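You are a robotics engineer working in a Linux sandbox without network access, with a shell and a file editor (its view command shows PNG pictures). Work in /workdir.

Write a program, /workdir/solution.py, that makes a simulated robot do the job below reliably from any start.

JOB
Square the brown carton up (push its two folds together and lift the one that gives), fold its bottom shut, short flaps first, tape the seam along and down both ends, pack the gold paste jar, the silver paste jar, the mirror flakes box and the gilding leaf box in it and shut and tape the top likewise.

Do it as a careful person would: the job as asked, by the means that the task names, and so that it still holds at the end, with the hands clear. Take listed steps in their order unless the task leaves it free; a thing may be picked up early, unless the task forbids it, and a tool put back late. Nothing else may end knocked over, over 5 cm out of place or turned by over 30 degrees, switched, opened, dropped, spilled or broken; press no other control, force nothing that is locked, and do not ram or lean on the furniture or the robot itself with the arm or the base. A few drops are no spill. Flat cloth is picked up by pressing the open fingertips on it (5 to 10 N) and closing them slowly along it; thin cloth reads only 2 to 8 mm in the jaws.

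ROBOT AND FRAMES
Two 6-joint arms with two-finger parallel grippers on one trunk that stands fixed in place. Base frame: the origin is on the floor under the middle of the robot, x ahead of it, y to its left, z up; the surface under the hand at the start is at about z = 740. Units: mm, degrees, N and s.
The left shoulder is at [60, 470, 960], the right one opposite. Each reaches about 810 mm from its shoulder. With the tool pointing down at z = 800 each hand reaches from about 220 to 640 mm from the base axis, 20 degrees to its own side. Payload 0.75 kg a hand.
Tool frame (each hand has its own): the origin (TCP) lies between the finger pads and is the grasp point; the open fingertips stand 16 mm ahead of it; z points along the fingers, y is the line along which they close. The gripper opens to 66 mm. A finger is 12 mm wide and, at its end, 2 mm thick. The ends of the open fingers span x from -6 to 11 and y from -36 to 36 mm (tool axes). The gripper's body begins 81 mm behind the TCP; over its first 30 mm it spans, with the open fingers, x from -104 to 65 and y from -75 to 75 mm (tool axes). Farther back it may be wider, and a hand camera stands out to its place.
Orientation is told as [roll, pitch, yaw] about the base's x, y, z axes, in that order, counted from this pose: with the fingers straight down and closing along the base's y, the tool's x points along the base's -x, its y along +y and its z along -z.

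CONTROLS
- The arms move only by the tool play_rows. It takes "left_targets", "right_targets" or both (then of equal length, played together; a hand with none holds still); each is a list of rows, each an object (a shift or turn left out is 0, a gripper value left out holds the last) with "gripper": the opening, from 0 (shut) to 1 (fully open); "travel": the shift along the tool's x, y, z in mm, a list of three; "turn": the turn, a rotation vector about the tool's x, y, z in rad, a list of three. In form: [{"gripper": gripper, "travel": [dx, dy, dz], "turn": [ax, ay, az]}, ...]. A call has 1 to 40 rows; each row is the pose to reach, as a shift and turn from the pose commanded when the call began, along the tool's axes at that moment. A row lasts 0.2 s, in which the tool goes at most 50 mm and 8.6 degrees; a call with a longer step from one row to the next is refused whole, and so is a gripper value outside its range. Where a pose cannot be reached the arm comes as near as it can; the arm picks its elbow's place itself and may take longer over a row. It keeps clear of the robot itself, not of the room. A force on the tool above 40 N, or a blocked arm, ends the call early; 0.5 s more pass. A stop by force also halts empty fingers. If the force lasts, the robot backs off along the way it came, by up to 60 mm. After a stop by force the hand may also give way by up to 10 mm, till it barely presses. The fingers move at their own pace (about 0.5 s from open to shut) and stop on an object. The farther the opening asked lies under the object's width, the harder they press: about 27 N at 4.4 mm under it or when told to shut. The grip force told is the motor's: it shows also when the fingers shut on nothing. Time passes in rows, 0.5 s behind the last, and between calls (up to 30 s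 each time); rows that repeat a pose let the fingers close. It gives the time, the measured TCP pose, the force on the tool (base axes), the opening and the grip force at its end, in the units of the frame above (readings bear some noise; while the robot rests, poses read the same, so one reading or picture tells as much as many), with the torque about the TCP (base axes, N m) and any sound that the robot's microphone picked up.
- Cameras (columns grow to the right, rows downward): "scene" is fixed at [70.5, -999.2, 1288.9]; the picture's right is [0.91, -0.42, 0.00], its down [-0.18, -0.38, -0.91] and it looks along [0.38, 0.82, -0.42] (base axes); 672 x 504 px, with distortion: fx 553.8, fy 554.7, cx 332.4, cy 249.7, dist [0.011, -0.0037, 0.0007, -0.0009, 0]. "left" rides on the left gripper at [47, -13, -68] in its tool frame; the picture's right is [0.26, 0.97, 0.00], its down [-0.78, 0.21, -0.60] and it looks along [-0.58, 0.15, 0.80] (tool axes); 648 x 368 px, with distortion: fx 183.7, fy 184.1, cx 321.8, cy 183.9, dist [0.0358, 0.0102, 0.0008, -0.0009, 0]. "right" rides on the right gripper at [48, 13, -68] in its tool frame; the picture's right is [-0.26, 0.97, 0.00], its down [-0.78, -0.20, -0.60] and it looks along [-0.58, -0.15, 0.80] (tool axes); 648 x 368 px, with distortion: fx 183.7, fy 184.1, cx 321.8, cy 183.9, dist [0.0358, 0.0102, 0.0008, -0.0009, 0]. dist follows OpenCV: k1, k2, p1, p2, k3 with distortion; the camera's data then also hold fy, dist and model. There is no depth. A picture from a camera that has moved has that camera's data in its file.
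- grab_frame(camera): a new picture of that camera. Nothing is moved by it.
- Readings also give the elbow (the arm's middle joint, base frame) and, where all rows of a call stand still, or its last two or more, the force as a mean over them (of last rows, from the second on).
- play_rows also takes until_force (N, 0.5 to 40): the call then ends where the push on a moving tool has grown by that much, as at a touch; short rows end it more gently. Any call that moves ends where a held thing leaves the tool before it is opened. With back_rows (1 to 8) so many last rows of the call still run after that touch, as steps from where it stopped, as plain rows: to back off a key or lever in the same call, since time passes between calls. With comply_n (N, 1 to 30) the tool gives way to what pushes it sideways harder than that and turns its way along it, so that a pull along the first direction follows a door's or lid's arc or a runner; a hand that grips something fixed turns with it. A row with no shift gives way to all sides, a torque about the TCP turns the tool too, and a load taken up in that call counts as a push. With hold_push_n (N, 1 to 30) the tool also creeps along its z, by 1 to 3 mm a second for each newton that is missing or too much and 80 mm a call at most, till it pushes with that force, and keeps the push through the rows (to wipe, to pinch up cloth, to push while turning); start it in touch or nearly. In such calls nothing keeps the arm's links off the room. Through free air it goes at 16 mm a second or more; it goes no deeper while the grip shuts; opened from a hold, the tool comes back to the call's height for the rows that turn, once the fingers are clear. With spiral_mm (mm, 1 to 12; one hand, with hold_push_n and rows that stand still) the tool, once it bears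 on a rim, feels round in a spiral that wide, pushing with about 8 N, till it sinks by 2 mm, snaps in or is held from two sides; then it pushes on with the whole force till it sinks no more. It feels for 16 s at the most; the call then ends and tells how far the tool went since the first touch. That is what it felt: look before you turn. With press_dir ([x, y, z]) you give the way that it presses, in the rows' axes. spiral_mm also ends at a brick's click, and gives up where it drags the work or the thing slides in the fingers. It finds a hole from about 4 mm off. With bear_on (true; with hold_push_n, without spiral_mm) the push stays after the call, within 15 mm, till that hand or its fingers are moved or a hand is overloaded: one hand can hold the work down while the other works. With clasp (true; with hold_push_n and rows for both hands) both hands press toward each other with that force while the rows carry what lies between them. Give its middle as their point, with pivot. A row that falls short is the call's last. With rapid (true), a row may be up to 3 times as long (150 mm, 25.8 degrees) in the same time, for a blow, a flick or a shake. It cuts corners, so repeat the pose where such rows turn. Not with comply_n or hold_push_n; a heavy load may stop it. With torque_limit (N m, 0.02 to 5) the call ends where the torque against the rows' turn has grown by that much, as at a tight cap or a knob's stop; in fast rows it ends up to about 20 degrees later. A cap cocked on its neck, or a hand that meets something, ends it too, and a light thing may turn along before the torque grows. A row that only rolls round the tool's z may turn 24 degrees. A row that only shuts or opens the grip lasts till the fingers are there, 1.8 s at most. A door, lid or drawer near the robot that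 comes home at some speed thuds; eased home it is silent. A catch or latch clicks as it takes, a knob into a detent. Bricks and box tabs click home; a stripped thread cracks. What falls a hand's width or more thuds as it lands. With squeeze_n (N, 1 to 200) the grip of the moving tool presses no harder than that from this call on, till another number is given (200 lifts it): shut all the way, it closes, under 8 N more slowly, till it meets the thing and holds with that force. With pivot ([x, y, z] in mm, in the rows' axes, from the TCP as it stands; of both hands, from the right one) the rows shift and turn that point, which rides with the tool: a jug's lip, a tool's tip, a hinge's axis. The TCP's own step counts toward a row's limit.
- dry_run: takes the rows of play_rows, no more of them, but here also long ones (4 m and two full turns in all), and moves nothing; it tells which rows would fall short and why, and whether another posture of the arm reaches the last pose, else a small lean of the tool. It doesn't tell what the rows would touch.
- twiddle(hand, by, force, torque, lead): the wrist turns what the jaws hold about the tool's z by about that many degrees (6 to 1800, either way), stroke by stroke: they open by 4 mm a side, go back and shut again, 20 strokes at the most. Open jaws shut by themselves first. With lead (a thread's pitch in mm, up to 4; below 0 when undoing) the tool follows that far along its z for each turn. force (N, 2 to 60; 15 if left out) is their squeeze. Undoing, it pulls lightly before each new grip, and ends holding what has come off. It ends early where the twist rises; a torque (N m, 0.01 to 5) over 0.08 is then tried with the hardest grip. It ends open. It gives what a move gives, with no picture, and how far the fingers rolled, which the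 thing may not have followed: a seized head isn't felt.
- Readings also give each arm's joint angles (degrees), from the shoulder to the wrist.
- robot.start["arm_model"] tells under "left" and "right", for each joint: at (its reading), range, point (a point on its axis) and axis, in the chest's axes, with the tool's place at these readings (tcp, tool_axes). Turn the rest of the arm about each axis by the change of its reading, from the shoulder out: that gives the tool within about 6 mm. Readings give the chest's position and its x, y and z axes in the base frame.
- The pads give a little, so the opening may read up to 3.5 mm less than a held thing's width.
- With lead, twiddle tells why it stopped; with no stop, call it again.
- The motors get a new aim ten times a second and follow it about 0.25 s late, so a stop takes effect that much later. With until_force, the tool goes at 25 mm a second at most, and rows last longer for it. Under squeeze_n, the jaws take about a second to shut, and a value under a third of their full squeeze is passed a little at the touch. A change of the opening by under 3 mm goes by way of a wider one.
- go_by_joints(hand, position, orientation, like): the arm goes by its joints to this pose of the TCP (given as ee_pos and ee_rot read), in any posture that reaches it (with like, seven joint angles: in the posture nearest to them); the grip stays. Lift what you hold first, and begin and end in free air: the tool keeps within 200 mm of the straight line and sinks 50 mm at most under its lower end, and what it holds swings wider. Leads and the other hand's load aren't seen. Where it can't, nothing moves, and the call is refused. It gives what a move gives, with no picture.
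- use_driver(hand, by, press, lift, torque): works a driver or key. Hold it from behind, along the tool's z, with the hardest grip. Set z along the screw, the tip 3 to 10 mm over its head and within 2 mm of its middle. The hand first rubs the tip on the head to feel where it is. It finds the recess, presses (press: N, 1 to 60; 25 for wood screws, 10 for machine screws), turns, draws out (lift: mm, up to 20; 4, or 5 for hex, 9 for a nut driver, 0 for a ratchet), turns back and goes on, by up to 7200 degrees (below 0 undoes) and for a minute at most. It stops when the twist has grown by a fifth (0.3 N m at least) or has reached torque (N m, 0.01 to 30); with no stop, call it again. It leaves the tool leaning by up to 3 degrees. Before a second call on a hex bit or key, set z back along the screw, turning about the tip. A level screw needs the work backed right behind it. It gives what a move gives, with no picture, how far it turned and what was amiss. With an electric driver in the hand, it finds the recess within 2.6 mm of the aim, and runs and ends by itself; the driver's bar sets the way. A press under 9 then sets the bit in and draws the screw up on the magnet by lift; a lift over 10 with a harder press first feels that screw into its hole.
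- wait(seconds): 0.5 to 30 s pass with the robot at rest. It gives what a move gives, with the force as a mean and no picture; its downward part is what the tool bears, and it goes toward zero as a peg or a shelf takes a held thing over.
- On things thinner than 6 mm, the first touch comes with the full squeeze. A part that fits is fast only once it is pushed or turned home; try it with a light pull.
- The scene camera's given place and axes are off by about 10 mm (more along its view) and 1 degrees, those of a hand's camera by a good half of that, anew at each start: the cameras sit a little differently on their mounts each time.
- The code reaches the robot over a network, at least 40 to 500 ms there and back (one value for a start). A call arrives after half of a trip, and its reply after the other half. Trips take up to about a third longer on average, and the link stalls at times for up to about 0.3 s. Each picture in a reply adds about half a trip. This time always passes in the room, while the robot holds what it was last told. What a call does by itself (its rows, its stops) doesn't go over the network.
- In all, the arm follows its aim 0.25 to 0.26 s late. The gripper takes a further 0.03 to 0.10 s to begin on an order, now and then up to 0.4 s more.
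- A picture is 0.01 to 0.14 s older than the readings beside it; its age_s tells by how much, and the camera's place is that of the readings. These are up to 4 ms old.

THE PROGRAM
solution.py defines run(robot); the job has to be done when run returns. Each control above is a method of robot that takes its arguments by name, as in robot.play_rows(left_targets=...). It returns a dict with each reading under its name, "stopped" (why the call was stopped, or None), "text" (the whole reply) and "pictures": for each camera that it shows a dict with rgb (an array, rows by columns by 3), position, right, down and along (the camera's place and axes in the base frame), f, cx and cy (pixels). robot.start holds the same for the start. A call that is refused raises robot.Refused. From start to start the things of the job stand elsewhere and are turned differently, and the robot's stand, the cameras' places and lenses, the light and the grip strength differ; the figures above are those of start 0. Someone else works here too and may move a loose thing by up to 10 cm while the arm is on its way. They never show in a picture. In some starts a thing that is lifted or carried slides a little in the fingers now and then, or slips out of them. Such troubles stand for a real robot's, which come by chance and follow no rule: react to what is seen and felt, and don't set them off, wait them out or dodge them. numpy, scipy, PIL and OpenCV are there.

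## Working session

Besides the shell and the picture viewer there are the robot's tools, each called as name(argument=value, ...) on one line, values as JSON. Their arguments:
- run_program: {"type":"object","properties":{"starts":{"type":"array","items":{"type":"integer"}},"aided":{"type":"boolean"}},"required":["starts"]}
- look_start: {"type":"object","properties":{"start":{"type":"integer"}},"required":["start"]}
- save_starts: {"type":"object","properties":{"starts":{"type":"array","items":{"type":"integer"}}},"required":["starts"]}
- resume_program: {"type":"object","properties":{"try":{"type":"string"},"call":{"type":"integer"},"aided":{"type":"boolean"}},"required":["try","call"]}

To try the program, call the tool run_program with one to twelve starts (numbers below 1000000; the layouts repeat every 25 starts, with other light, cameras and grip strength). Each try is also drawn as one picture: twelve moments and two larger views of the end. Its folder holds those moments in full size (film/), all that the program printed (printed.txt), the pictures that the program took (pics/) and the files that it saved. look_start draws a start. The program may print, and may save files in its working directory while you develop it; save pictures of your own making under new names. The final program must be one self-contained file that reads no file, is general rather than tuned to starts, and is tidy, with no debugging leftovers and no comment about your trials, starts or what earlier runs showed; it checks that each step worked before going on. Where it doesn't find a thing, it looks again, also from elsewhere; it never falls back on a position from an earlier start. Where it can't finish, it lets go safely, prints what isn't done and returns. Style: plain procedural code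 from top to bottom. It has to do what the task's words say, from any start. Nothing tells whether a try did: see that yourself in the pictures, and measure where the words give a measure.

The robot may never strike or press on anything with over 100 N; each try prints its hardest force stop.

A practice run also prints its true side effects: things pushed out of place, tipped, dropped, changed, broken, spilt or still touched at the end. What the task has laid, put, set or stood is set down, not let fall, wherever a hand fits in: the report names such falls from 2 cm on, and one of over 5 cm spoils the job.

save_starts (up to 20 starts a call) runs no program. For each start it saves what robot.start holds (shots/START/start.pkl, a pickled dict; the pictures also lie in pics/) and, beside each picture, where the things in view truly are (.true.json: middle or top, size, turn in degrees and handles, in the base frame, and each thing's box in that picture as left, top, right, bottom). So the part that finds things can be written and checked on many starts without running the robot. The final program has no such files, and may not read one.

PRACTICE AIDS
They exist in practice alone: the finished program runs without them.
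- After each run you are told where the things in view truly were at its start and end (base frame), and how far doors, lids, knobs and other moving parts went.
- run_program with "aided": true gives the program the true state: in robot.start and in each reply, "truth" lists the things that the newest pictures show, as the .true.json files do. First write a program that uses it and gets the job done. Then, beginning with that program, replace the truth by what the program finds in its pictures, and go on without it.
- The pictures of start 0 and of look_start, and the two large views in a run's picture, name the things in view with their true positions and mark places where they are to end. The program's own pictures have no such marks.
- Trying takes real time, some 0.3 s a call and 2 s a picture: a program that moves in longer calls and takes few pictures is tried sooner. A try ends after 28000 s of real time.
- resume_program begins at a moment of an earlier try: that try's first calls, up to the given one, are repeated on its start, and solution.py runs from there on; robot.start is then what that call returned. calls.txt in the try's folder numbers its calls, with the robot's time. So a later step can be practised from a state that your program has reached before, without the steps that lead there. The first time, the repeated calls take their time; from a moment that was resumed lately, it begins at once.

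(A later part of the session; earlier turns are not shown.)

```bash
cd /workdir/dev; cat arm.py cam.py
```

```text
import cv2
import numpy as np
from scipy.ndimage import map_coordinates
from scipy.optimize import least_squares
from scipy.spatial.transform import Rotation as Rot

X, Y, Z = np.eye(3)
TABLE = 740.0
SIDE = {"left": -1, "right": 1}
DOWN = np.diag([-1.0, 1.0, -1.0])
FLANGE = np.array([[0, 0, 1.0], [0, 1, 0], [-1, 0, 0]])
HAND = 199.744
Q_MIN = np.array([-175, -104, 2, -175, -105, -175.0])
Q_MAX = np.array([175, 70, 178, 175, 126, 175.0])
# How far the servos give, in degrees per N m, and the dead band of their friction.
GIVE = np.array([0.3, 0.185, 0.12, 0.6, 0.3, 0.6])
STICK = np.array([0.13, 0.55, 0.42, 0.1, 0.2, 0.15])
STICK_LOAD = np.array([0, 0.08, 0, 0, 0, 0])

S = {}


def vec(*a):
    return np.array(a, float)


def unit(v):
    return np.asarray(v, float) / np.linalg.norm(v)


def rot(axis, deg):
    return cv2.Rodrigues(np.asarray(axis, float) * np.radians(deg))[0]


def turn_of(R):
    return Rot.from_matrix(R).as_rotvec(degrees=True)


def wrap(a, period=360):
    return (a + period / 2) % period - period / 2


def frame(z, y):
    """Tool axes with the fingers along z and closing as nearly along y as can be."""
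    z = unit(z)
    y = unit(y - z * (z @ y))
    return np.column_stack([np.cross(y, z), y, z])


def compose(a, b):
    return a[0] + a[1] @ b[0], a[1] @ b[1]


def inverse(a):
    return -a[1].T @ a[0], a[1].T


def nudge(a, x):
    return a[0] + x[:3], rot(x[3:6], 1) @ a[1]


def between(a, b, t):
    return a[0] + (b[0] - a[0]) * t, a[1] @ rot(turn_of(a[1].T @ b[1]), t)


def shoulder(hand):
    return vec(60, -470 * SIDE[hand], 960)


def chain(hand, q):
    """Tool pose, elbow, wrist and joint axes at the joint angles q."""
    s = SIDE[hand]
    R = rot(Z, s * q[0]) @ rot(Y, q[1])
    elbow = shoulder(hand) + R @ vec(59.55, 0, 300)
    R = R @ rot(Y, q[2] - 90)
    wrist = elbow + 300 * R[:, 0]
    axes = [s * Z, R[:, 1], R[:, 1], s * R[:, 0]]
    R = R @ rot(X, s * q[3]) @ rot(Y, q[4])
    axes += [R[:, 1], s * R[:, 0]]
    R = R @ rot(X, s * q[5])
    return (wrist + HAND * R[:, 0], R @ FLANGE), elbow, wrist, np.array(axes)


def fk(hand, q):
    return chain(hand, q)[0]


def weight_torque(hand, q):
    (p, R), elbow, wrist, axes = chain(hand, q)
    base = shoulder(hand)
    kg, at = S["load"][hand]
    parts = [(0.79, base + 0.74 * (elbow - base), 2), (0.74, elbow + 0.57 * (wrist - elbow), 3),
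             (0.81, p + R @ vec(-20, 0, -110), 6), (kg, p + R @ at, 6)]
    joints = np.array([base, base, elbow, wrist, wrist, wrist])
    torque = np.zeros(6)
    for mass, c, n in parts:
        arm = c - joints[:n]
        torque[:n] += mass * 9.81e-3 * (arm[:, 0] * axes[:n, 1] - arm[:, 1] * axes[:n, 0])
    return torque


def ik(hand, pose, near=None):
    """Joint angles for a tool pose (elbow up), or None where it is out of reach."""
    s = SIDE[hand]
    w = pose[0] - HAND * pose[1][:, 2] - shoulder(hand)
    d, upper = np.linalg.norm(w), np.hypot(59.55, 300)
    if not 20 < d < upper + 300:
        return None
    waist, rise = np.degrees([np.arctan2(w[1], w[0]), np.arcsin(w[2] / d)])
    q1 = 90 - rise - np.degrees(np.arccos((upper**2 + d * d - 300**2) / (2 * upper * d)) + np.arctan2(59.55, 300))
    dip = np.degrees(np.arccos((300**2 + d * d - upper**2) / (600 * d))) - rise
    M = (rot(Z, waist) @ rot(Y, dip)).T @ pose[1] @ FLANGE.T
    a, b, c = np.degrees([np.arctan2(M[1, 0], -M[2, 0]), np.arccos(np.clip(M[0, 0], -1, 1)), np.arctan2(M[0, 1], M[0, 2])])
    ways = [vec(s * waist, q1, dip - q1 + 90, wrap(s * a + f), k * b, wrap(s * c + f)) for f, k in ((0, 1), (180, -1))]
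    return ways[0] if near is None else min(ways, key=lambda q: np.abs(q - near).sum())


def read_pose(hand):
    r = S["last"]
    return vec(*r[hand + "_ee_pos"]), Rot.from_euler("xyz", r[hand + "_ee_rot"], degrees=True).as_matrix() @ DOWN


def read_joints(hand):
    told = np.delete(vec(*S["last"][hand + "_joint angles"]), 2)
    fine = ik(hand, read_pose(hand), told)
    return fine if fine is not None and np.abs(fine - told).max() < 0.5 else told


def true_joints(hand):
    return read_joints(hand) + S["offset"][hand]


def pose_at(hand, q):
    return compose(S["base"][hand], fk(hand, q))


def joints_for(hand, pose, near=None):
    return ik(hand, compose(inverse(S["base"][hand]), pose), near)


def tool(hand):
    return pose_at(hand, true_joints(hand))


def aim(hand):
    return pose_at(hand, S["aim"][hand])


def width(hand):
    return S["last"][hand + "_gripper_width"]


def resync(hand):
    """After a stop: take the place where the arm stands as its aim, and tell it so."""
    for key in "lean", "trim":
        S[key][hand] = np.zeros(6)
    S["aim"][hand], S["push"][hand] = true_joints(hand), np.zeros(3)
    p, R = S["sent"][hand] = command(hand, S["aim"][hand], S["push"][hand])
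    S["last"] = S["robot"].go_by_joints(hand=hand, position=p.tolist(), like=S["last"][hand + "_joint angles"],
                                        orientation=Rot.from_matrix(R @ DOWN).as_euler("xyz", degrees=True).tolist())


def begin(robot):
    S.update(robot=robot, last=robot.start, sent={}, aim={}, lean={}, trim={}, push={}, grip={h: 1.0 for h in SIDE},
             offset={h: np.zeros(6) for h in SIDE}, mount={h: np.zeros(6) for h in ("left", "right", "scene")},
             load={h: (0.0, np.zeros(3)) for h in SIDE}, held={h: np.zeros((0, 4)) for h in SIDE},
             base={h: (np.zeros(3), np.eye(3)) for h in SIDE})


def push_torque(hand, q, force):
    (p, _), elbow, wrist, axes = chain(hand, q)
    return np.cross(axes, p - np.array([shoulder(hand)] * 2 + [elbow] + [wrist] * 3)) @ force / 1000


def command(hand, q, force):
    """The pose to ask for so that the soft, sticky joints come to rest at q and push with this force."""
    S["lean"][hand] = np.clip(S["lean"][hand] + (q - S["aim"][hand]) / 0.12, -1, 1)
    S["aim"][hand], S["push"][hand] = q, force
    torque = push_torque(hand, q, force) - weight_torque(hand, q)
    ahead = S["lean"][hand] * (STICK + STICK_LOAD * np.abs(torque))
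    return fk(hand, q - S["offset"][hand] + GIVE * torque + ahead + S["trim"][hand])


def steps(a, b, mm, deg):
    return max(np.linalg.norm(b[0] - a[0]) / mm, np.linalg.norm(turn_of(a[1].T @ b[1])) / deg)


def play(paths, grip=None, push=None, **options):
    """Play joint paths, one row for each entry, while the pushes change evenly. Tells whether they ran to their end."""
    S["grip"].update(grip or {})
    count = max(map(len, paths.values()))
    asked = {h: [S["sent"][h]] for h in paths}
    forces = {h: np.linspace(S["push"][h], (push or {}).get(h, S["push"][h]), count + 1) for h in paths}
    for k in range(count):
        new = {h: command(h, path[min(k, len(path) - 1)], forces[h][k + 1]) for h, path in paths.items()}
        n = int(max(steps(asked[h][-1], new[h], 49, 8.4) for h in paths)) + 1
        for h in paths:
            asked[h] += [between(asked[h][-1], new[h], (i + 1) / n) for i in range(n)]
    for first in range(1, len(asked[h]), 40):
        rows = {}
        for h in paths:
            moves = [compose(inverse(S["sent"][h]), p) for p in asked[h][first:first + 40]]
            rows[h + "_targets"] = [{"gripper": S["grip"][h], "travel": p.tolist(), "turn": np.radians(turn_of(R)).tolist()}
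                                    for p, R in moves]
        S["last"] = S["robot"].play_rows(**rows, **options)
        for h in paths:
            S["sent"][h] = asked[h][first:first + 40][-1]
        if S["last"]["stopped"]:
            for h in paths:
                resync(h)
            return False
    return True


class Trouble(Exception):
    pass


def solve(hand, poses, q=None):
    q = S["aim"][hand] if q is None else q
    path = []
    for pose in poses:
        q = joints_for(hand, pose, q)
        if q is None or (q < Q_MIN + 2).any() or (q > Q_MAX - 2).any():
            raise Trouble(f"the {hand} hand can't reach {np.round(pose[0])} {q}")
        path.append(q)
    return path


def move(goals, mm=30, deg=7, grip=None, **options):
    """Straight moves of one or both hands, at mm and deg a row."""
    n = int(max(steps(aim(h), g, mm, deg) for h, g in goals.items())) + 1
    return play({h: solve(h, [between(aim(h), g, (k + 1) / n) for k in range(n)]) for h, g in goals.items()}, grip, **options)


def swing_path(hand, goal, q0):
    """Joint path through free air: the wrist turns by its joints while the fingertips keep to a line."""
    q1, p0 = joints_for(hand, goal), pose_at(hand, q0)[0]
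    if q1 is None:
        raise Trouble(f"the {hand} hand can't reach {np.round(goal[0])}")
    n = int(max(np.abs(q1 - q0).max() / 7.5, np.linalg.norm(goal[0] - p0) / 42)) + 1
    path = []
    for t in np.arange(1, n + 1) / n:
        q = q0 + (q1 - q0) * t
        low = p0[2] + (goal[0][2] - p0[2]) * t - pose_at(hand, q)[0][2]
        reach = np.linalg.norm((fk(hand, q)[0] - shoulder(hand))[:2])
        q[1] -= np.degrees(max(low, 0) / reach)
        path.append(q)
    return path


def swing(goals, grip=None):
    return play({h: swing_path(h, g, S["aim"][h]) for h, g in goals.items()}, grip)


def hold(hands, rows=1, grip=None, **options):
    return play({h: [S["aim"][h]] * rows for h in hands}, grip, **options)


def jaws(hand, opening, **options):
    hold([hand], 2, {hand: opening}, **options)
    return width(hand)


def settle(*hands, within=1.5):
    """In free air: creep on until the hands are where they were sent."""
    for _ in range(3):
        off = [h for h in hands if np.linalg.norm(tool(h)[0] - aim(h)[0]) > within]
        if not off:
            return
        for h in off:
            miss = S["aim"][h] - true_joints(h)
            stuck = miss * S["lean"][h] > 0
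            S["trim"][h] = np.clip(np.where(stuck, S["trim"][h] + 0.8 * miss, 0.5 * S["trim"][h] + 0.3 * miss), -1.5, 1.5)
            S["lean"][h] = np.where(np.abs(miss) > 0.08, np.sign(miss), S["lean"][h])
        hold(off)


def told_camera(pic):
    U, _, V = np.linalg.svd(np.column_stack([pic["right"], pic["down"], pic["along"]]))
    return vec(*pic["position"]), U @ V


def view_of(name, pic):
    view = dict(pic, name=name, seat=told_camera(pic))
    if name in SIDE:
        view.update(q=read_joints(name), seat=compose(inverse(read_pose(name)), view["seat"]), width=width(name))
    return view


def camera(view):
    name = view["name"]
    seat = nudge(view["seat"], S["mount"][name])
    return compose(pose_at(name, view["q"] + S["offset"][name]), seat) if name in SIDE else seat


def project(view, points, cam=None):
    p, R = cam or camera(view)
    c = (np.asarray(points, float) - p) @ R
    x, y = np.moveaxis(c[..., :2] / np.maximum(c[..., 2:], 1e-3), -1, 0)
    k1, k2, p1, p2 = view["dist"][:4]
    r = np.minimum(x * x + y * y, 9)
    x, y = np.clip(x, -9, 9), np.clip(y, -9, 9)
    d = 1 + k1 * r + k2 * r * r
    return np.stack([view["f"] * (x * d + 2 * p1 * x * y + p2 * (r + 2 * x * x)) + view["cx"],
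                     view["fy"] * (y * d + p1 * (r + 2 * y * y) + 2 * p2 * x * y) + view["cy"]], -1)


def rays(view, pixels):
    K = np.array([[view["f"], 0, view["cx"]], [0, view["fy"], view["cy"]], [0, 0, 1]])
    xy = cv2.undistortPointsIter(np.asarray(pixels, float).reshape(-1, 1, 2), K, vec(*view["dist"]), None, None, (3, 30, 1e-5))
    return np.c_[xy[:, 0], np.ones(len(xy))] @ camera(view)[1].T


def on_level(view, pixels, z):
    d, p = rays(view, pixels), camera(view)[0]
    return p + d * ((z - p[2]) / d[:, 2:])


def sample(image, pixels):
    return map_coordinates(image, [pixels[..., 1], pixels[..., 0]], order=1, mode="nearest")


def in_picture(view, pixels, margin=3):
    return ((pixels > margin) & (pixels < vec(*view["rgb"].shape[1::-1]) - 1 - margin)).all(-1)
```

```bash
cd /workdir/dev; cat room.py dbg.py mk.sh mock.py
```

```text
def hand_balls(hand, opening):
    """Balls (x, y, z, radius in the tool's frame) that cover the hand; the first twelve are the fingers."""
    fingers = [(x, s * (opening / 2 + y), z, r) for x, y, z, r in ((3.5, 2, 11, 5), (2, 5, -5, 10), (-10, 12, -25, 11), (10, 12, -25, 11),
                                                                  (-16, 16, -48, 14), (16, 16, -48, 14)) for s in (-1, 1)]
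    bar = [(x, y, -85, 16) for x in (-10, 10) for y in (-63, -38, -13, 13, 38, 63)]
    return np.array(fingers + bar + [(54, 13 * SIDE[hand], -82, 13), (33, 13 * SIDE[hand], -84, 9), (-92, 0, -113, 30),
                                     (-52, 0, -125, 20), (-8, 0, -120, 34), (0, 0, -155, 38), (0, 0, -200, 36)])


def arm_balls(hand, q, opening):
    pose, elbow, wrist, _ = chain(hand, q)
    balls = np.vstack([hand_balls(hand, opening), S["held"][hand]])
    t = np.arange(1, 7)[:, None] / 6
    points = np.vstack([pose[0] + balls[:, :3] @ pose[1].T, wrist + t * (elbow - wrist), elbow + t[:4] * (shoulder(hand) - elbow)])
    return S["base"][hand][0] + points @ S["base"][hand][1].T, np.r_[balls[:, 3], [36] * 10]


def box_distance(points, box):
    p, R, half = box
    d = np.abs((points - p) @ R) - half
    return np.linalg.norm(np.maximum(d, 0), axis=-1) + np.minimum(d.max(-1), 0)


def clearance(hand, path, boxes, opening=66, first=0):
    """The least gap between the arm on this path and the boxes, leaving out the first balls."""
    balls = [arm_balls(hand, q, opening) for q in path]
    points = np.array([p[first:] for p, _ in balls])
    return min([(box_distance(points, box) - balls[0][1][first:]).min() for box in boxes] + [999])


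def arm_gap(paths, opening=66):
    gaps = []
    for k in range(max(map(len, paths.values()))):
        (a, ra), (b, rb) = [arm_balls(h, paths[h][min(k, len(paths[h]) - 1)], opening) for h in SIDE]
        gaps.append((np.linalg.norm(a[:, None] - b, axis=2) - ra[:, None] - rb).min())
    return min(gaps)


def ease(path):
    """Degrees that a joint path keeps from the joints' ends, the stretched elbow and the straight wrist."""
    q = np.array(path)
    return min((q - Q_MIN).min(), (Q_MAX - q).min(), (q[:, 2].min() - 20) / 2, np.abs(q[:, 4]).min() - 6)


def trace(hand, poses, q=None):
    """The joint path through these poses, or None where the arm can't follow them."""
    path = []
    for pose in poses:
        q = joints_for(hand, pose, q)
        if q is None or (path and np.abs(q - path[-1]).max() > 25):
            return None
        path.append(q)
    return path


TABLE_TOP = (vec(500, 0, TABLE - 100), np.eye(3), vec(1000, 2000, 100))
STAND = (vec(-110, 0, 735), np.eye(3), vec(300, 2000, 100))
WALLS = {"left": (-X, 100, 70, 41.6), "right": (X, 100, 70, 41.6), "front": (-Z, 70, 100, 45.5), "back": (Z, 70, 100, 45.5)}
BOARD, FLAP = 3.4, 72


def panels(C, bends):
    """The squared carton's walls and flaps as boxes; bends gives a flap's angle by (wall, end), the top end being 1."""
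    boxes = {}
    for wall, (out, far, half, high) in WALLS.items():
        along = np.cross(Y, out)
        boxes[wall] = compose(C, (out * (far + BOARD / 2), np.column_stack([along, Y, out]))) + (vec(half, high, BOARD / 2),)
        for end in 1, -1:
            R = rot(along, -end * bends.get((wall, end), 0)) @ np.column_stack([along, Y, out])
            middle = out * far + end * high * Y + R @ vec(0, end * FLAP / 2, BOARD / 2)
            boxes[wall, end] = compose(C, (middle, R)) + (vec(half - 3, FLAP / 2, BOARD / 2),)
    return boxes
import pickle, time, sys, traceback, copy
np.set_printoptions(precision=1, suppress=True, linewidth=220)
LOG=[]; OUT=open('out.txt','w'); NC=[0]; STATES={}; READS={}
def P(*a): print(*a,file=OUT,flush=True)
def truth(r=None):
    return {t['name'].replace('brown carton ', ''): t for t in (r or S['last']).get('truth',[])}
def tstr():
    T=truth(); s=''
    for n in ['brown carton']:
        if n in T: s+=f"{n[-3:]}{[int(x) for x in T[n]['centre']]} y{T[n]['yaw']:.0f} t{T[n]['tilt']} "
    if 'left wall' in T: s+=f"wall {T['left wall']['now']:.1f} "
    elif 'right wall' in T: s+=f"wall {T['right wall']['now']:.0f} "
    elif 'back wall' in T: s+=f"wall {180-T['back wall']['now']:.0f} "
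    for e in('bottom','top'):
        s+=e[0].upper()+':'+','.join(f"{w[0]}{T[f'{w} {e} flap']['now']:.0f}" for w in('left','right','front','back') if f'{w} {e} flap' in T)+' '
    return s
def rep(tag,*hands):
    r=S['last']; s=f"#{NC[0]} {r['time_s']:.0f}s {tag}: "
    for h in hands: s+=f"{h[0].upper()} {tool(h)[0].round()} e{tool(h)[0]-aim(h)[0]} F{vec(*r[h+'_contact_force']).round()} w{width(h)} "
    extra={k:v for k,v in r.items() if k not in('text','time_s','truth','pictures','arm_model') and not k.startswith(('left_','right_','chest')) and 'joints allow' not in k and 'stop' not in k and v}
    P(s+tstr(),extra or '')
def shot(cam,tag=''):
    pic=S['robot'].grab_frame(camera=cam)['pictures'][cam]
    keep(cam,pic,tag); return pic
def keep(cam,pic,tag=''):
    LOG.append(dict(tag=tag,cam=cam,pic=pic,r={k:v for k,v in S['last'].items() if k not in('text','pictures')},n=NC[0],S=copy.deepcopy({k:v for k,v in S.items() if k in('offset','mount','load','grip','base')})))
    cv2.imwrite(f's{NC[0]:03d}_{cam}_{tag}.png',pic['rgb'][...,::-1])
class Spy:
    def __init__(s,r): s.r=r; s.start=r.start; s.Refused=r.Refused
    def __getattr__(s,n):
        def f(**k):
            STATES[NC[0]]=copy.deepcopy({k:v for k,v in S.items() if k not in('robot','last','views')})
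            x=getattr(s.r,n)(**k); NC[0]+=1
            if x.get('stopped'): P(f'#{NC[0]} STOPPED',x['stopped'][:110])
            if 'time_s' in x: READS[NC[0]]={k:v for k,v in x.items() if k not in('text','pictures')}
            return x
        return f
def restore(run,call):
    S.update(pickle.load(open(f'/workdir/runs/{run}/states.pkl','rb'))[call]); NC[0]=call; 
def run(robot):
    begin(Spy(robot)); t=time.time()
    try: experiment()
    except Exception: P(traceback.format_exc()); print('EXC')
    STATES[NC[0]]=copy.deepcopy({k:v for k,v in S.items() if k not in('robot','last','views')})
    pickle.dump(LOG,open('log.pkl','wb')); pickle.dump(STATES,open('states.pkl','wb')); pickle.dump(READS,open('reads.pkl','wb')); P("real",round(time.time()-t),"calls",NC[0])
def usecal(n):
    c=pickle.load(open('/workdir/v/cals.pkl','rb'))
    for h in SIDE: S['offset'][h],S['mount'][h],S['base'][h]=c[n,h]; resync(h)

def cs(a): return np.cos(np.radians(a)),np.sin(np.radians(a))
def flatframe():
    T=truth(); c=vec(*T['brown carton']['centre']); R=rot(Z,T['brown carton']['yaw']); c[2]=740
    return (lambda a,b,z:c+R@vec(a,b,z)),R[:,0],R[:,1]
def shift_item(n,to,h='left'):
    t=truth()[n]; p=vec(*t['centre']); p[2]=764; R=rot(Z,wrap(t['yaw']+40,180)-40 if 'box' in n else -30)@DOWN; to=vec(*to,764)
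    swing({h:(p+70*Z,R)},{h:1}); move({h:(p,R)},mm=20); jaws(h,0); move({h:(p+70*Z,R)}); move({h:(to+70*Z,R)}); move({h:(to,R)},mm=20); jaws(h,1); move({h:(to+90*Z,R)})

def drag(h,to,yaw):
    W,u,v=flatframe(); d=wrap(yaw-truth()['brown carton']['yaw']); R=rot(Z,40*SIDE[h]-d/2)@DOWN; to=vec(*to,740)+98*rot(Z,yaw)[:,0]
    swing({h:tip(W(98,0,70),R)},{h:1}); move({h:tip(W(98,0,18),R)},mm=15); move({h:tip(W(98,0,12),R)},mm=3,push={h:-9*Z}); rep('press',h)
    move({h:tip(to+12*Z,R)},mm=10,deg=4); rep('dragged',h)
    move({h:tip(to+12*Z,rot(Z,d)@R)},mm=10,deg=4); rep('dragged',h); move({h:tip(to+100*Z,rot(Z,d)@R)},push={h:0*Z})
def square():
    W,u,v=flatframe(); B=('left','right')
    c,s=cs(55); RL=frame(u*c-Z*s,-Z); RR=frame(-u*c-Z*s,Z)
    w=8.3/c-4
    tipL=lambda a,z:tip(W(a,0,z),RL,(3.5,-2,16)); tipR=lambda a,z:tip(W(a,0,z),RR,(3.5,w/2+2,16))
    swing({'left':tipL(-112,70),'right':tipR(254,70)},{'left':0,'right':w/66})
    move({'left':tipL(-108,8),'right':tipR(248,14)},mm=12); settle(*B)
    move({'left':tipL(-107,2),'right':tipR(247,8)},mm=2,push={h:-3*Z for h in B})
    move({'left':tipL(-100,2),'right':tipR(240,8)},mm=2,push={'left':-3*Z+10*u,'right':-2*Z-10*u}); rep('touch',*B)
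    for f,z in ((18,9),(24,22)):
        move({'left':tipL(-100,2),'right':tipR(240,z)},mm=1.5,push={'left':-3*Z+f*u,'right':-f*u}); rep(f'push{f}',*B)
    arc=lambda a,r=0:tipR(100+(140+r)*cs(a)[0],3.4+(140+r)*cs(a)[1])
    def go(a0,a1,push): 
        play({'right':solve('right',[arc(a) for a in np.linspace(a0,a1,int(abs(a1-a0)/3)+2)[1:]]),'left':[S['aim']['left']]},push=push); rep(f'a{a1}',*B)
    a0=5
    for a,f in((20,18),(70,12)):
        d=unit(W(-100,0,3)-W(100+140*cs(a)[0],0,3+140*cs(a)[1]))
        go(a0,a,{'right':f*d,'left':-3*Z-f*(d@u)*u}); a0=a
    go(70,80,{'right':-4*u-10*Z,'left':0*Z})
    move({'left':tipL(-150,70)}); move({'left':tipL(-220,170)})
    go(80,110,{'right':-9*Z}); go(110,136,{'right':-8*Z+u}); hold(['right'],10); go(136,100,{'right':-6*Z}); go(100,70,{'right':0*Z})
    move({'right':arc(65,50)}); rep('REST')

def cpose():
    """true pose of the squared carton: centre, axes u (length), v (to top), w (front->back)"""
    T=truth(); a=90
    for n,f in(('left wall',0),('right wall',0),('back wall',1)):
        if n in T: a=180-T[n]['now'] if f else T[n]['now']
    c,s=cs(a); A=[];B=[]
    mid={'left':vec(-100-1.7*s,0,1.7*c),'right':vec(100+1.7*s,0,-1.7*c),'front':vec(-70*c,0,-70*s-1.7),'back':vec(70*c,0,70*s+1.7)}
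    nrm={'left':vec(s,0,-c),'right':vec(-s,0,c),'front':Z,'back':-Z}
    for w,m in mid.items():
        n='brown carton' if w=='front' else w+' wall'
        if n in T: A.append(m);B.append(T[n]['centre'])
        for e,k in(('top',1),('bottom',-1)):
            n=f'{w} {e} flap'
            if n in T: A.append(m+Y*k*(45.5 if w in('front','back') else 41.6)); B.append(T[n]['pivot'])
    A=np.array(A);B=np.array(B); R=Rot.align_vectors(B-B.mean(0),A-A.mean(0))[0].as_matrix()
    return B.mean(0)-R@A.mean(0),R
def crep():
    p,R=cpose(); P('   carton',p,'u',(R[:,0]*100).round(),'v',(R[:,1]*100).round())
def turn_path(C,axis,sign,E):
    p,R=C; u=R[:,axis]; rest=turn_of(E[1]@(rot(u,sign*90)@R).T); path=[]
    for t in np.linspace(0,1,25):
        k=np.clip((t-.1)/.8,0,1); q=p+(E[0]-p)*k; q[2]+=(740+175-q[2])*min(1,np.sin(np.pi*t)*1.3)
        path.append((q,rot(rest,k)@rot(u,sign*90*k)@R))
    return path
def clasps(h,path,axis,sign,boxes):
    p,R=path[0]; u=R[:,axis]; d=u*np.sign(u[1])*SIDE[h]; out=[]
    for az in(15,25,35,45,55,65,75):
      for flip,beta in((1,20),(1,30),(1,40),(-1,20),(-1,35),(-1,50)):
        m=rot(u,-sign*az)@Z; c,s=cs(beta); z_=d*c-m*s; x_=flip*(-m*c-d*s); Rh=np.column_stack([x_,np.cross(z_,x_),z_])
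        g=compose(inverse(path[0]),(p-d*(103.4 if axis==0 else 73.4)+12*m-Rh@vec(3.5-5.5*flip,0,16),Rh))
        qs=trace(h,[compose(c,g) for c in path])
        if qs: out.append((min(ease(qs),clearance(h,qs,boxes)/2),az,flip,beta,g))
    return max(out,key=lambda o:o[0]) if out else (-99,0,0,0,None)
def quarter(C,axis,sign,to,dyaw,z):
    B=('left','right'); p,R=C
    E=(vec(*to,z),rot(Z,dyaw)@rot(R[:,axis],sign*90)@R); path=turn_path(C,axis,sign,E)
    G={h:clasps(h,path,axis,sign,[TABLE_TOP,STAND]) for h in B}; P([G[h][:4] for h in B])
    inw=lambda C,h:C[1][:,axis]*np.sign(R[1,axis])*SIDE[h]
    at=lambda C,gap,up=0:{h:nudge(compose(C,G[h][4]),np.r_[-gap*inw(C,h)+up*Z,0,0,0]) for h in B}
    swing(at(C,30,90),{h:1 for h in B}); move(at(C,15)); settle(*B)
    move(at(C,0),mm=4,push={h:6*inw(C,h) for h in B}); rep('clasp',*B)
    for k in range(1,25,3):
        play({h:solve(h,[at(between(path[i-1],path[i],t),0)[h] for i in range(k,k+3) for t in(.5,1)]) for h in B},push={h:6*inw(path[k+2],h) for h in B}); rep('turned',*B)
        c=cpose(); P('    off',(c[0]-path[k+2][0])@c[1],turn_of(path[k+2][1].T@c[1]),[turn_of(aim(h)[1].T@tool(h)[1]) for h in B])
    move(at(E,20),mm=6,push={h:0*Z for h in B}); move(at(E,30,100)); rep('free'); crep()
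def rim():
    """frame of the upper rim: origin at long hinge level, x along the seam (towards -y or +x), z up"""
    p,R=cpose(); a=unit(R[:,0]*[1,1,0]); a*=np.sign(a@[1,-1,0])
    return p+45.5*R[:,1]*np.sign(R[2,1]),np.column_stack([a,np.cross(Z,a),Z])
def tip(p,R,off=(3.5,0,16)): return (p-R@vec(*off),R)

def gpose(guess=None):
    """true gun pose (origin bbox centre)"""
    t=truth().get('red tape gun')
    if t is None: return guess
    c=vec(*t['centre'])
    if guess is None: return c,rot(Z,t['yaw'])
    def res(x):
        R=rot(x,1)@guess[1]; hz=np.abs(R[2])@vec(*t['size'])
        return np.r_[c+R@vec(-93,-17,0)-t['handles'][0],1.5*(np.degrees(np.arccos(R[2,2]))-t['tilt']),hz-np.ptp(t['foot_top_z']),.02*x]
    return c,rot(least_squares(res,np.zeros(3)).x,1)@guess[1]
def grep(tag):
    G0=compose(tool('right'),S['gun']); G=gpose(G0); d=compose(inverse(G0),G); r=vec(141.5,-51,0); o,F=rim(); o=o+3.4*Z; L=S['last']
    P(f"#{NC[0]} {tag}: turn",turn_of(d[1]).round(),'roller',((G[0]+G[1]@r-o)@F).round(),'e',((tool('right')[0]-aim('right')[0])@F).round(),'F',(vec(*L['right_contact_force'])@F).round(),width('right'),o.round(),tstr().split('B:')[1],L.get('heard') or '',[(n,{k:v for k,v in t.items() if k!='name'}) for n,t in truth().items() if 'tape' in n and 'gun' not in n] or '')
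up=lambda p,z:(p[0]+z*Z,p[1])
def gun_at(o,a,x,z,psi,slop=0):
    c,s=cs(psi); xg=-a*c+Z*s; zg=np.cross(a,Z); R=np.column_stack([xg,np.cross(zg,xg),zg])
    return compose((o+a*x+z*Z-R@vec(141.5,-51,0),R),inverse(compose(S['gun'],(vec(-56,-17,0)-rot(Z,slop)@vec(-56,-17,0),rot(Z,slop)))))
def regun():
    S['gun']=compose(inverse(tool('right')),gpose(compose(tool('right'),S['gun'])))
def look(h,eye,at,tag='',upv=None):
    """camera at eye looking at a point, which shows in the finger-free part"""
    d=unit(at-eye); y=unit(np.cross(Z,d*[1,1,0]+1e-3*(eye-shoulder(h))*[1,1,0])); R=frame(d,y)@rot(Y,20)
    swing({h:(eye-R@vec(48,13*SIDE[h],-68),R)},{h:1}); return shot(h,tag)
#!/bin/bash
cd /workdir/dev; cat arm.py cam.py room.py ${@:2} dbg.py $1 > ../solution.py; python3 mock.py
"""mock.py START | RUN CALL : kinematic dry run of solution.py"""
import sys,os,pickle,re,numpy as np
os.makedirs('/tmp/mock',exist_ok=True); os.chdir('/tmp/mock')
src=open('/workdir/solution.py').read(); G={}; exec(compile(src,'/workdir/solution.py','exec'),G)
m=re.search(r"\n    restore\('(\w+)',(\d+)\)",src)
n=int(m[1].split('start')[1]) if m else int(sys.argv[1]) if len(sys.argv)>1 else 7
st=pickle.load(open(f'/workdir/shots/{n%25}/start.pkl','rb'))
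import json,glob
st['truth']=[t for f in glob.glob(f'/workdir/shots/{n%25}/pics/*.true.json') for t in json.load(open(f))['things']]
if m:
    R=pickle.load(open(f'/workdir/runs/{m[1]}/reads.pkl','rb')); st.update(R[max(k for k in R if k<=int(m[2]))])
S=G['S']; Rot=G['Rot']; seen={}
class M:
    start=st; Refused=RuntimeError
    def __init__(s): s.r=dict(st); s.r['stopped']=None
    def put(s,h,pose):
        q=G['ik'](h,pose,np.delete(s.r[h+'_joint angles'],2))
        if q is None: print('  unreachable command',h,pose[0].round()); return
        d=np.abs(q-np.delete(s.r[h+'_joint angles'],2)).max()
        if d>20 and seen.setdefault((G['NC'][0],h),0)==0: seen[G['NC'][0],h]=1; print(f"  call {G['NC'][0]+1} {h} joint jump {d:.0f}",q.round())
        s.r[h+'_joint angles']=list(np.insert(q,2,0))
    def done(s):
        r=dict(s.r)
        if S['load']['right'][0]: r['truth']=[t for t in r['truth'] if 'gun' not in t['name']]
        for h in S['aim']:
            q=S['aim'][h]-S['offset'][h]; p,R=G['fk'](h,q); r[h+'_joint angles']=list(np.insert(q,2,0))
            r[h+'_ee_pos']=list(p); r[h+'_ee_rot']=list(Rot.from_matrix(R@G['DOWN']).as_euler('xyz',degrees=True))
        return r
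    def play_rows(s,**k):
        for h in G['SIDE']:
            for row in k.get(h+'_targets',[]):
                s.put(h,G['compose'](S['sent'][h],(np.array(row['travel']),G['rot'](np.degrees(row['turn']),1)))); s.r[h+'_gripper_width']=66*row['gripper']
        s.r['time_s']+=.8+.2*max(len(k.get(h+'_targets',[])) for h in G['SIDE']); return s.done()
    def go_by_joints(s,**k): return s.done()
    def wait(s,**k): return s.done()
    def grab_frame(s,camera): return {'pictures':{camera:st['pictures'][camera]}}
G['run'](M()); o=open('out.txt').read()
print(o[o.index('Traceback'):][-330:] if 'Traceback' in o else 'mock ok')
```

```bash
cd /workdir/dev; for e in e14 e15 e16 e17; do echo "#### $e"; cat $e.py; done
```

```text
#### e14
def experiment():
    restore('015_start7',49)
    h='right'; p,R=cpose(); u,v,w=R.T; c,s=cs(12); Rh=frame(v*c-w*s,w)
    Rh=Rh@rot(Z,180)
    G=(p-102*v+73*w,Rh)
    swing({h:(G[0]-45*v+100*Z,Rh)},{h:.7}); move({h:(G[0]-45*v,Rh)}); move({h:G},mm=10); jaws(h,0); rep('grip',h); P(S['aim'])
    g=compose(inverse((p,R)),G); E=(vec(410,-90,740+117),rot(Z,-90)@rot(X,-90)); path=turn_path((p,R),0,-1,E)
    for k in range(1,25,6):
        play({h:solve(h,[compose(path[i],(g[0],rot(X,12*i/24)@g[1])) for i in range(k,k+6)])}); rep('turn',h); c=cpose(); P('    off',(c[0]-path[k+5][0])@c[1],turn_of(path[k+5][1].T@c[1]))
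    jaws(h,.7); q,Rh=aim(h); move({h:(q+80*Z,Rh)}); rep('free'); crep(); shot('scene')
    if cpose()[1][2,1]>-.9: return
    B=('left','right')
    o,F=rim(); a=F[:,0]
    def at(h,ang,r=50,gap=0):
        out=a*SIDE[h]; c,s=cs(ang); t=np.interp(ang,[0,90,135],[45,25,18])
        R=frame(-out*cs(t)[1]-Z*cs(t)[0],-a)
        return tip(o+100*out-3.9*Z+r*(Z*c-out*s)+(4+gap)*(out*c+Z*s),R)
    swing({h:at(h,0,60,30) for h in B},{h:0 for h in B}); move({h:at(h,0,50,8) for h in B}); settle(*B)
    def go(a0,a1): play({h:solve(h,[at(h,x) for x in np.linspace(a0,a1,int(abs(a1-a0)/7)+2)]) for h in B}); rep(f'f{a1}',*B)
    for top in(45,90,110,130):
        go(0,top); go(top,0)
    shot('scene')
#### e15
def experiment():
    restore('022_start7',56); h='right'; B=('left','right')
    g=compose(inverse(cpose()),tool(h)); E=(vec(390,-120,740+118),rot(Z,-90)@rot(X,-90))
    move({h:compose((E[0]+25*Z,E[1]),g)},mm=15); move({h:compose(E,g)},mm=5); rep('down',h)
    jaws(h,.7); q,Rh=aim(h); move({h:(q+50*Z,Rh)}); rep('free'); crep()
    move({h:(q+vec(-70,-150,70),Rh)})
    o,F=rim() if cpose()[1][2,1]<-.9 else (vec(390,-120,903),rot(Z,-90)); a=F[:,0]
    def at(h,ang,r=50,gap=0):
        out=a*SIDE[h]; c,s=cs(ang); t=np.interp(ang,[0,90,135],[45,25,18])
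        R=frame(-out*cs(t)[1]-Z*cs(t)[0],-a)
        return tip(o+100*out-3.9*Z+r*(Z*c-out*s)+(4+gap)*(out*c+Z*s),R)
    swing({h:at(h,0,60,30) for h in B},{h:0 for h in B}); move({h:at(h,0,50,8) for h in B}); settle(*B)
    def go(a0,a1): play({h:solve(h,[at(h,x) for x in np.linspace(a0,a1,int(abs(a1-a0)/7)+2)]) for h in B}); rep(f'f{a1}',*B)
    for top in(45,90,110,130):
        go(0,top); go(top,0)
    shot('scene')
#### e16
def experiment():
    restore('023_start7',72); B=('left','right')
    o,F=rim(); a=F[:,0]
    def at(h,ang,r=50,gap=0):
        out=a*SIDE[h]; c,s=cs(ang); t=np.interp(ang,[0,90,135],[45,25,18])
        R=frame(-out*cs(t)[1]-Z*cs(t)[0],-a)
        return tip(o+100*out-3.9*Z+r*(Z*c-out*s)+(4+gap)*(out*c+Z*s),R)
    def go(a0,a1,r=50): play({h:solve(h,[at(h,x,r) for x in np.linspace(a0,a1,int(abs(a1-a0)/7)+2)]) for h in B}); rep(f'f{a1}')
    go(0,50)
    for top,t in((100,4),(100,25),(130,4),(130,25),(155,1)):
        go(50,top); S['last']=S['robot'].wait(seconds=t); rep(f'wait{t}',*B); go(top,50)
    S['last']=S['robot'].wait(seconds=20); rep('later')
    shot('scene')
#### e17
def experiment():
    restore('024_start7',89); B=('left','right'); h='right'
    move({k:(aim(k)[0]+vec(0,-60*SIDE[k],110),aim(k)[1]) for k in B}); move({'left':(vec(330,200,1020),aim('left')[1])})
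    C=cpose(); g=(vec(0,-102,-71.7),frame(Y,Z)); up=lambda p,z:(p[0]+z*Z,p[1])
    swing({h:up(compose(C,g),60)},{h:.7}); move({h:compose(C,g)},mm=15); jaws(h,0)
    E=(vec(400,-120,858),rot(Z,-45)@rot(X,-90))
    move({h:up(compose(C,g),20)}); move({h:up(compose(E,g),20)}); move({h:compose(E,g)},mm=5); jaws(h,.7); move({h:up(compose(E,g),60)}); rep('turned'); crep()
    o,F=vec(400,-120,902),rot(Z,-45); a,b=F[:,0],F[:,1]
    def at(h,ang,r=48,gap=0):
        out=-b*SIDE[h]; c,s=cs(ang); t=np.interp(ang,[0,90],[55,45])
        R=rot(Z,35 if h=='left' else 10)@frame(-out*cs(t)[1]-Z*cs(t)[0],-a*SIDE[h])
        return tip(o+70*out+r*(Z*c-out*s)+(6+gap)*(out*c+Z*s),R)
    move({h:(aim(h)[0]-80*b,aim(h)[1])})
    swing({h:at(h,0,70,40) for h in B},{h:0 for h in B}); move({h:at(h,0,48,8) for h in B}); settle(*B)
    def go(a0,a1): play({h:solve(h,[at(h,x) for x in np.linspace(a0,a1,int(abs(a1-a0)/7)+2)]) for h in B}); rep(f'f{a1}',*B)
    go(0,90); hold(B,25); rep('held'); go(90,30); go(30,90); hold(B,3,push={h:-3*Z for h in B}); hold(B,25); rep('pressed',*B); hold(B,2,push={h:0*Z for h in B}); go(90,30)
    move({h:(aim(h)[0]+vec(-20,-110*SIDE[h],20),aim(h)[1]) for h in B}); crep()
    h='right'; G=(vec(428,-451,769),rot(Z,19)); c,s=cs(39); g=tip(vec(-56,-17,-24),frame(vec(s,0,-c),-Y)); S['gun']=inverse(g); S['home']=G
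    swing({h:up(compose(G,g),130)},{h:.8}); move({h:up(compose(G,g),10)},mm=20); settle(h); move({h:compose(G,g)},mm=4); settle(h); grep('at gun'); shot('right')
    jaws(h,0); grep('shut'); S['load'][h]=(.45,compose(S['gun'],(vec(20,0,0),np.eye(3)))[0])
    move({h:up(compose(G,g),30)},mm=6); grep('lift'); move({h:up(compose(G,g),150)}); grep('up'); shot('scene'); shot('right')
```

```bash
cd /workdir/dev; for e in e18 e20 e21 e23 e26 e27 e28; do echo "#### $e"; cat $e.py; done; cat kin.py lay.py
```

```text
#### e18
def experiment():
    restore('025_start7',122); B=('left','right'); h='right'; regun()
    o,F=vec(407.7,-116.3,905.3),rot(Z,-50); a,b=F[:,0],F[:,1]; g=lambda x,z,psi:{h:gun_at(o,a,x,z,psi)}
    c,s=cs(50); RL=frame(a*s-Z*c,b); L=lambda x,z:{'left':tip(o+a*x+z*Z,RL,(9,0,16))}
    swing(L(-30,70),{'left':1}); settle('left'); move(L(-30,2),mm=6); move(L(-30,0),mm=1,push={'left':-8*Z}); rep('pressed','left'); crep()
    swing(g(190,40,-100)); grep('hang'); regun(); move(g(135,-45,-100)); settle(h); grep('ready'); shot('scene'); shot('left')
    move(g(117,-45,-100),mm=3); grep('near'); move(g(115,-45,-100),mm=1,push={h:-3*a}); grep('touch'); P(S['last']['text'][:300]); crep()
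    move(g(115,-20,-100),mm=3); grep('roll'); move(g(115,0,-100),mm=3); grep('corner'); shot('left'); crep()
    for t in(30,60,90):
        c,s=cs(t); move(g(103.4+12*c,12*s,-100),mm=2,push={h:-3*a*c-5*Z*s})
    grep('top'); shot('left'); move(g(70,12,-100),mm=4); grep('70'); move(g(30,12,-100),mm=4); grep('30'); crep(); shot('left'); shot('scene')
#### e20
def experiment():
    restore('026_start7',129); B=('left','right'); h='right'
    o,F=vec(407.5,-116.5,905.3),rot(Z,-50); a,b=F[:,0],F[:,1]; g=lambda x,z,psi:{h:gun_at(o,a,x,z,psi)}
    c,s=cs(50); RL=frame(a*s-Z*c,b); L=lambda x,z:{'left':tip(o+a*x+z*Z,RL,(9,0,16))}
    move(L(-30,-1),mm=1,push={'left':-16*Z}); z=-60
    for x,f in((113,1),(110,2),(106,3),(102,4),(98,5),(94,6),(92,8)):
        move(g(x,z,-100),mm=3,push={h:-f*a}); z+=4; move(g(x,z,-100),mm=2); grep(f'x{x}')
        if S['last'].get('heard'): break
    move(g(x,-25,-100),mm=3); grep('roll'); move(g(x,-3,-100),mm=3); grep('corner')
    move(g(109,8,-100),mm=2,push={h:-1*a-2*Z}); grep('round'); move(g(100,11,-100),mm=2,push={h:-6*Z}); grep('top'); shot('left')
    move(g(20,11,-100),mm=5,push={h:-8*Z}); grep('20')
    move(L(-40,30),push={'left':0*Z}); grep('left off'); 
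    c,s=cs(50); RL=frame(-Y*s-Z*c,a); L=lambda x,z:{'left':tip(o+a*x+b*55+z*Z,RL,(9,0,16))}
    move(L(-40,50),grip={'left':0}); move(L(20,50)); shot('left'); move(L(20,5)); move(L(20,-1),mm=2,push={'left':-14*Z}); shot('scene')
    move(g(-95,11,-125),mm=5); grep('-95')
#### e21
def experiment():
    restore('028_start7',154); B=('left','right'); h='right'
    o,F=vec(408.5,-115.7,905.3),rot(Z,-50); a,b=F[:,0],F[:,1]; g=lambda *k:{h:gun_at(o,a,*k)}
    c,s=cs(62); RL=frame(-Y*s-Z*c,X); L=lambda x,z:{'left':tip(o+a*x+b*58+z*Z,RL,(9,0,16))}
    move(L(0,8)); move(L(0,-1),mm=2,push={'left':-16*Z})
    move(g(-20,11,-106,6),mm=6); grep('-20'); move(g(-85,11,-106,6),mm=6); grep('-85'); shot('left')
    move(g(-90,11,-120,6),mm=10,deg=3); grep('lean'); move(g(-98,11,-140,6),mm=10,deg=3); grep('lean')
    move(g(-100,12,-140,-6),mm=5,deg=2,push={h:0*Z}); grep('hang'); shot('scene')
    move(g(-113,8,-140,-6),mm=3); move(g(-116,-2,-140,-6),mm=3); grep('corner')
    move(g(-114,-10,-142,-6),mm=3,push={h:5*a}); grep('wall'); move(g(-114,-35,-142,-6),mm=3); grep('wall'); move(g(-114,-62,-142,-6),mm=3); grep('wall'); shot('scene')
    for psi in(-135,-130,-125,-120,-112):
        move(g(-114-max(0,psi+132)*.44,-62,psi,-6),mm=6,deg=2); grep(f'cut{psi}')
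    shot('scene'); move(g(-150,-50,-112,-6),mm=6,push={h:0*Z}); grep('away'); shot('scene')
#### e23
def experiment():
    restore('029_start7',162); B=('left','right'); h='right'
    o,F=vec(410,-114,905.3),rot(Z,-50); a,b=F[:,0],F[:,1]; g=lambda *k:{h:gun_at(o,a,*k)}
    move(g(-122,8,-140,-3),mm=4); grep('out'); move(g(-126,-5,-141,-3),mm=4); move(g(-121,-16,-143,-3),mm=4); grep('corner')
    move(g(-113,-24,-143,-6),mm=3,push={h:5*a}); grep('wall'); move(g(-113,-45,-143,-6),mm=4); grep('wall'); move(g(-113,-68,-143,-6),mm=4); grep('wall')
    for psi in(-135,-130,-125,-120,-112):
        move(g(-113-max(0,psi+132)*.44,-68,psi,-6),mm=8,deg=2); grep(f'cut{psi}')
        if S['last'].get('heard'): break
    move(g(-135,-68,psi,-6),mm=6,push={h:0*Z}); grep('away')
    move({'left':(aim('left')[0]+vec(0,30,30),aim('left')[1])},push={'left':0*Z})
    look('left',o+vec(-10,200,20),o-a*100-Z*30)
#### e26
def experiment():
    restore('032_start7',167); B=('left','right'); h='right'
    o,F=vec(410,-114,905.3),rot(Z,-50); a,b=F[:,0],F[:,1]; g=lambda *k:{h:gun_at(o,a,*k)}
    for psi in(-135,-128,-120,-112,-104,-96):
        move(g(-114-max(0,psi+132)*.3,-41,psi,-6),mm=10,deg=3); grep(f'cut{psi}')
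        if 'snap' in str(S['last'].get('heard')): break
    else:
        for x,z,psi in((-135,-45,-96),(-150,-50,-80),(-160,-50,-60),(-170,-40,-40)):
            move(g(x,z,psi,-3),mm=10,deg=3,push={h:0*Z}); grep(f'air{psi}')
            if 'snap' in str(S['last'].get('heard')): break
    shot('scene')
#### e27
def experiment():
    restore('035_start7',170); B=('left','right'); h='right'
    o,F=vec(410,-114,905.3),rot(Z,-50); a,b=F[:,0],F[:,1]; g=lambda *k:{h:gun_at(o,a,*k)}
    move(g(-145,-41,-125,-3),mm=8,push={h:0*Z}); move(g(-140,50,-100,0)); grep('away'); shot('scene')
    G=S['home']; c,s=cs(39); gr=tip(vec(-56,-17,-24),frame(vec(s,0,-c),-Y))
    move({h:(aim(h)[0]+vec(0,-250,0),aim(h)[1])}); swing({h:up(compose(G,gr),150)}); grep('over')
    move({h:up(compose(G,gr),40)}); S['load'][h]=(.2,S['load'][h][1]); move({h:compose(G,gr)},mm=5); grep('down'); S['load'][h]=(0,np.zeros(3)); jaws(h,.8); move({h:up(compose(G,gr),150)}); P(truth().get('red tape gun'))
    move({'left':(aim('left')[0]+vec(0,30,50),aim('left')[1])},push={'left':0*Z})
    look(h,o+a*190-b*110+Z*40,o+a*100-Z*20)
    move({h:up(aim(h),70)})
    def at(o,F,z):
        return {k:tip(o+F@vec(20*SIDE[k],-55*SIDE[k],z),frame(Y*SIDE[k]*.6+.3*X-Z*.75,-X*SIDE[k])) for k in B}
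    swing(at(o,F,50),{k:0 for k in B}); move(at(o,F,8)); move(at(o,F,2),mm=2,push={k:-8*Z for k in B}); crep()
    E=(vec(385,-20,905.3),rot(Z,-10)); move(at(*between((o,F),E,.5),2),mm=7); move(at(*E,2),mm=7); rep('dragged',*B); crep()
    move(at(*E,60),push={k:0*Z for k in B}); crep()
#### e28
def experiment():
    restore('036_start7',190); B=('left','right')
    c0,F=vec(385.7,-24,850),rot(Z,-13); a,b=F[:,0],F[:,1]
    def at(th,sg,gap=0,lift=None):
        T=rot(b,sg*th); low=min((T@(a*x+Z*z))[2] for x in(-104,104) for z in(-110,55.3))
        c=vec(*c0[:2],740-low+(12 if lift is None else lift)); be=np.interp(th,[0,180],[22,-32]); out={}
        for h in B:
            d=b*SIDE[h]; m=T@Z; co,s=cs(be); z_=d*co-m*s; x_=-m*co-d*s
            out[h]=tip(c-d*(73.4+gap+5.5*abs(s)),np.column_stack([x_,np.cross(z_,x_),z_]))
        return out
    ths=np.arange(0,181,4)
    E={sg:[trace(h,[at(t,sg)[h] for t in ths]) for h in B] for sg in(1,-1)}
    sg=max(E,key=lambda s:min(ease(q) if q else -99 for q in E[s])); P(sg,[(ease(q),q[0],q[-1]) for q in E[sg]])
    move({h:(aim(h)[0]-60*SIDE[h]*b,aim(h)[1]) for h in B}); swing(at(0,sg,35,30),{h:1 for h in B}); move(at(0,sg,10,0)); settle(*B)
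    move(at(0,sg,0,0),mm=3); hold(B,3,push={h:12*b*SIDE[h] for h in B}); rep('clasp',*B)
    C0=cpose(); move(at(0,sg),mm=5)
    for k in range(0,45,9):
        play({h:solve(h,[at(t,sg)[h] for t in ths[k+1:k+10]]) for h in B}); rep(f'turn{ths[k+9]}',*B)
        C=cpose(); mid=sum(compose(tool(h),(vec(3.5,0,16),np.eye(3)))[0] for h in B)/2; P('    ',turn_of(C[1]@C0[1].T@rot(b,-sg*ths[k+9]))@F,(mid-C[0])@C[1])
    move(at(180,sg,0,0),mm=3); rep('down',*B); move(at(180,sg,20,0),mm=5,push={h:0*Z for h in B}); crep(); move(at(180,sg,60,130)); shot('scene')
for f in ['arm','cam','room']: exec(open(f'/workdir/dev/{f}.py').read())
np.set_printoptions(precision=0,suppress=True,linewidth=220)
class R0: start={}
begin(R0)
def cs(a): return np.cos(np.radians(a)),np.sin(np.radians(a))
def tip(p,R,off=(3.5,0,16)): return (p-R@vec(*off),R)
up=lambda p,z:(p[0]+z*Z,p[1])
def dense(keys):
    out=[keys[0]];idx=[0]
    for a,b in zip(keys,keys[1:]):
        n=int(steps(a,b,10,2))+1; out+=[between(a,b,(k+1)/n) for k in range(n)]; idx.append(len(out)-1)
    return out,idx
import json,glob,numpy as np,cv2
def things(n):
    T={}
    for f in glob.glob(f'/workdir/shots/{n}/pics/*.true.json'):
        for t in json.load(open(f))['things']: T[t['name']]=t
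    if 'brown carton' not in T:
        t,b=[np.array(T[f'brown carton back {e} flap']['pivot']) for e in('top','bottom')]; v=(t-b)/np.linalg.norm(t-b); u=np.array([v[1],-v[0],0])
        T['brown carton']=dict(centre=list((t+b)/2-140*u),yaw=np.degrees(np.arctan2(u[1],u[0])))
    return T
if __name__=='__main__':
    k=.2; W,H=240,150; M=np.full((H*5,W*5,3),255,np.uint8)
    for n in range(25):
        im=M[n//5*H:n//5*H+H,n%5*W:n%5*W+W]; T=things(n)
        px=lambda p:np.stack([(420-p[...,1])*k,(780-p[...,0])*k],-1).astype(np.int32)
        def box(t,x0,x1,y0,y1,col):
            a=np.radians(t['yaw']); R=np.array([[np.cos(a),-np.sin(a)],[np.sin(a),np.cos(a)]])
            cv2.fillPoly(im,[px(np.array([[x0,y0],[x1,y0],[x1,y1],[x0,y1]])@R.T+t['centre'][:2])],col)
        for s in(1,-1): cv2.circle(im,tuple(map(int,px(np.array([60,470*s])))),int(590*k),(200,200,200),1)
        box(T['brown carton'],-100,241,-117,117,(120,170,220))
        for nm,col in(('gold paste jar',(0,200,230)),('silver paste jar',(130,130,130)),('mirror flakes box',(160,160,0)),('gilding leaf box',(200,0,160)),('red tape gun',(0,0,230)),('mirror ring',(0,120,0))):
            if nm in T:
                t=T[nm]; a,b=np.array(t['size'][:2])/2
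                if 'jar' in nm or 'ring' in nm: cv2.circle(im,tuple(map(int,px(np.array(t['centre'][:2])))),int(a*k),col,-1)
                else: box(t,-a,a,-b,b,col)
        cv2.drawMarker(im,tuple(map(int,px(np.array([380,0])))),(0,0,0),0,8); cv2.putText(im,str(n),(2,12),0,.4,(0,0,0)); cv2.rectangle(im,(0,0),(W,H),(0,0,0))
    cv2.imwrite('/workdir/v/a.png',M)
```

```bash
cd /workdir; ls runs/037_start7 runs/037_start7/film; cat runs/037_start7/printed.txt | head -20; tail -5 runs/037_start7/calls.txt
```

```text
runs/037_start7:
calls.txt
film
film.png
log.pkl
out.txt
pics
printed.txt
reads.pkl
s205_scene_.png
solution.py
states.pkl

runs/037_start7/film:
00_392s.png
01_392s.png
02_414s.png
03_414s.png
04_438s.png
05_438s.png
06_463s.png
07_463s.png
08_468s.png
09_468s.png
10_468s.png
11_468s.png
201 462.7 s play_rows
202 464.3 s play_rows
203 465.9 s play_rows
204 467.5 s play_rows
205 467.6 s grab_frame
```

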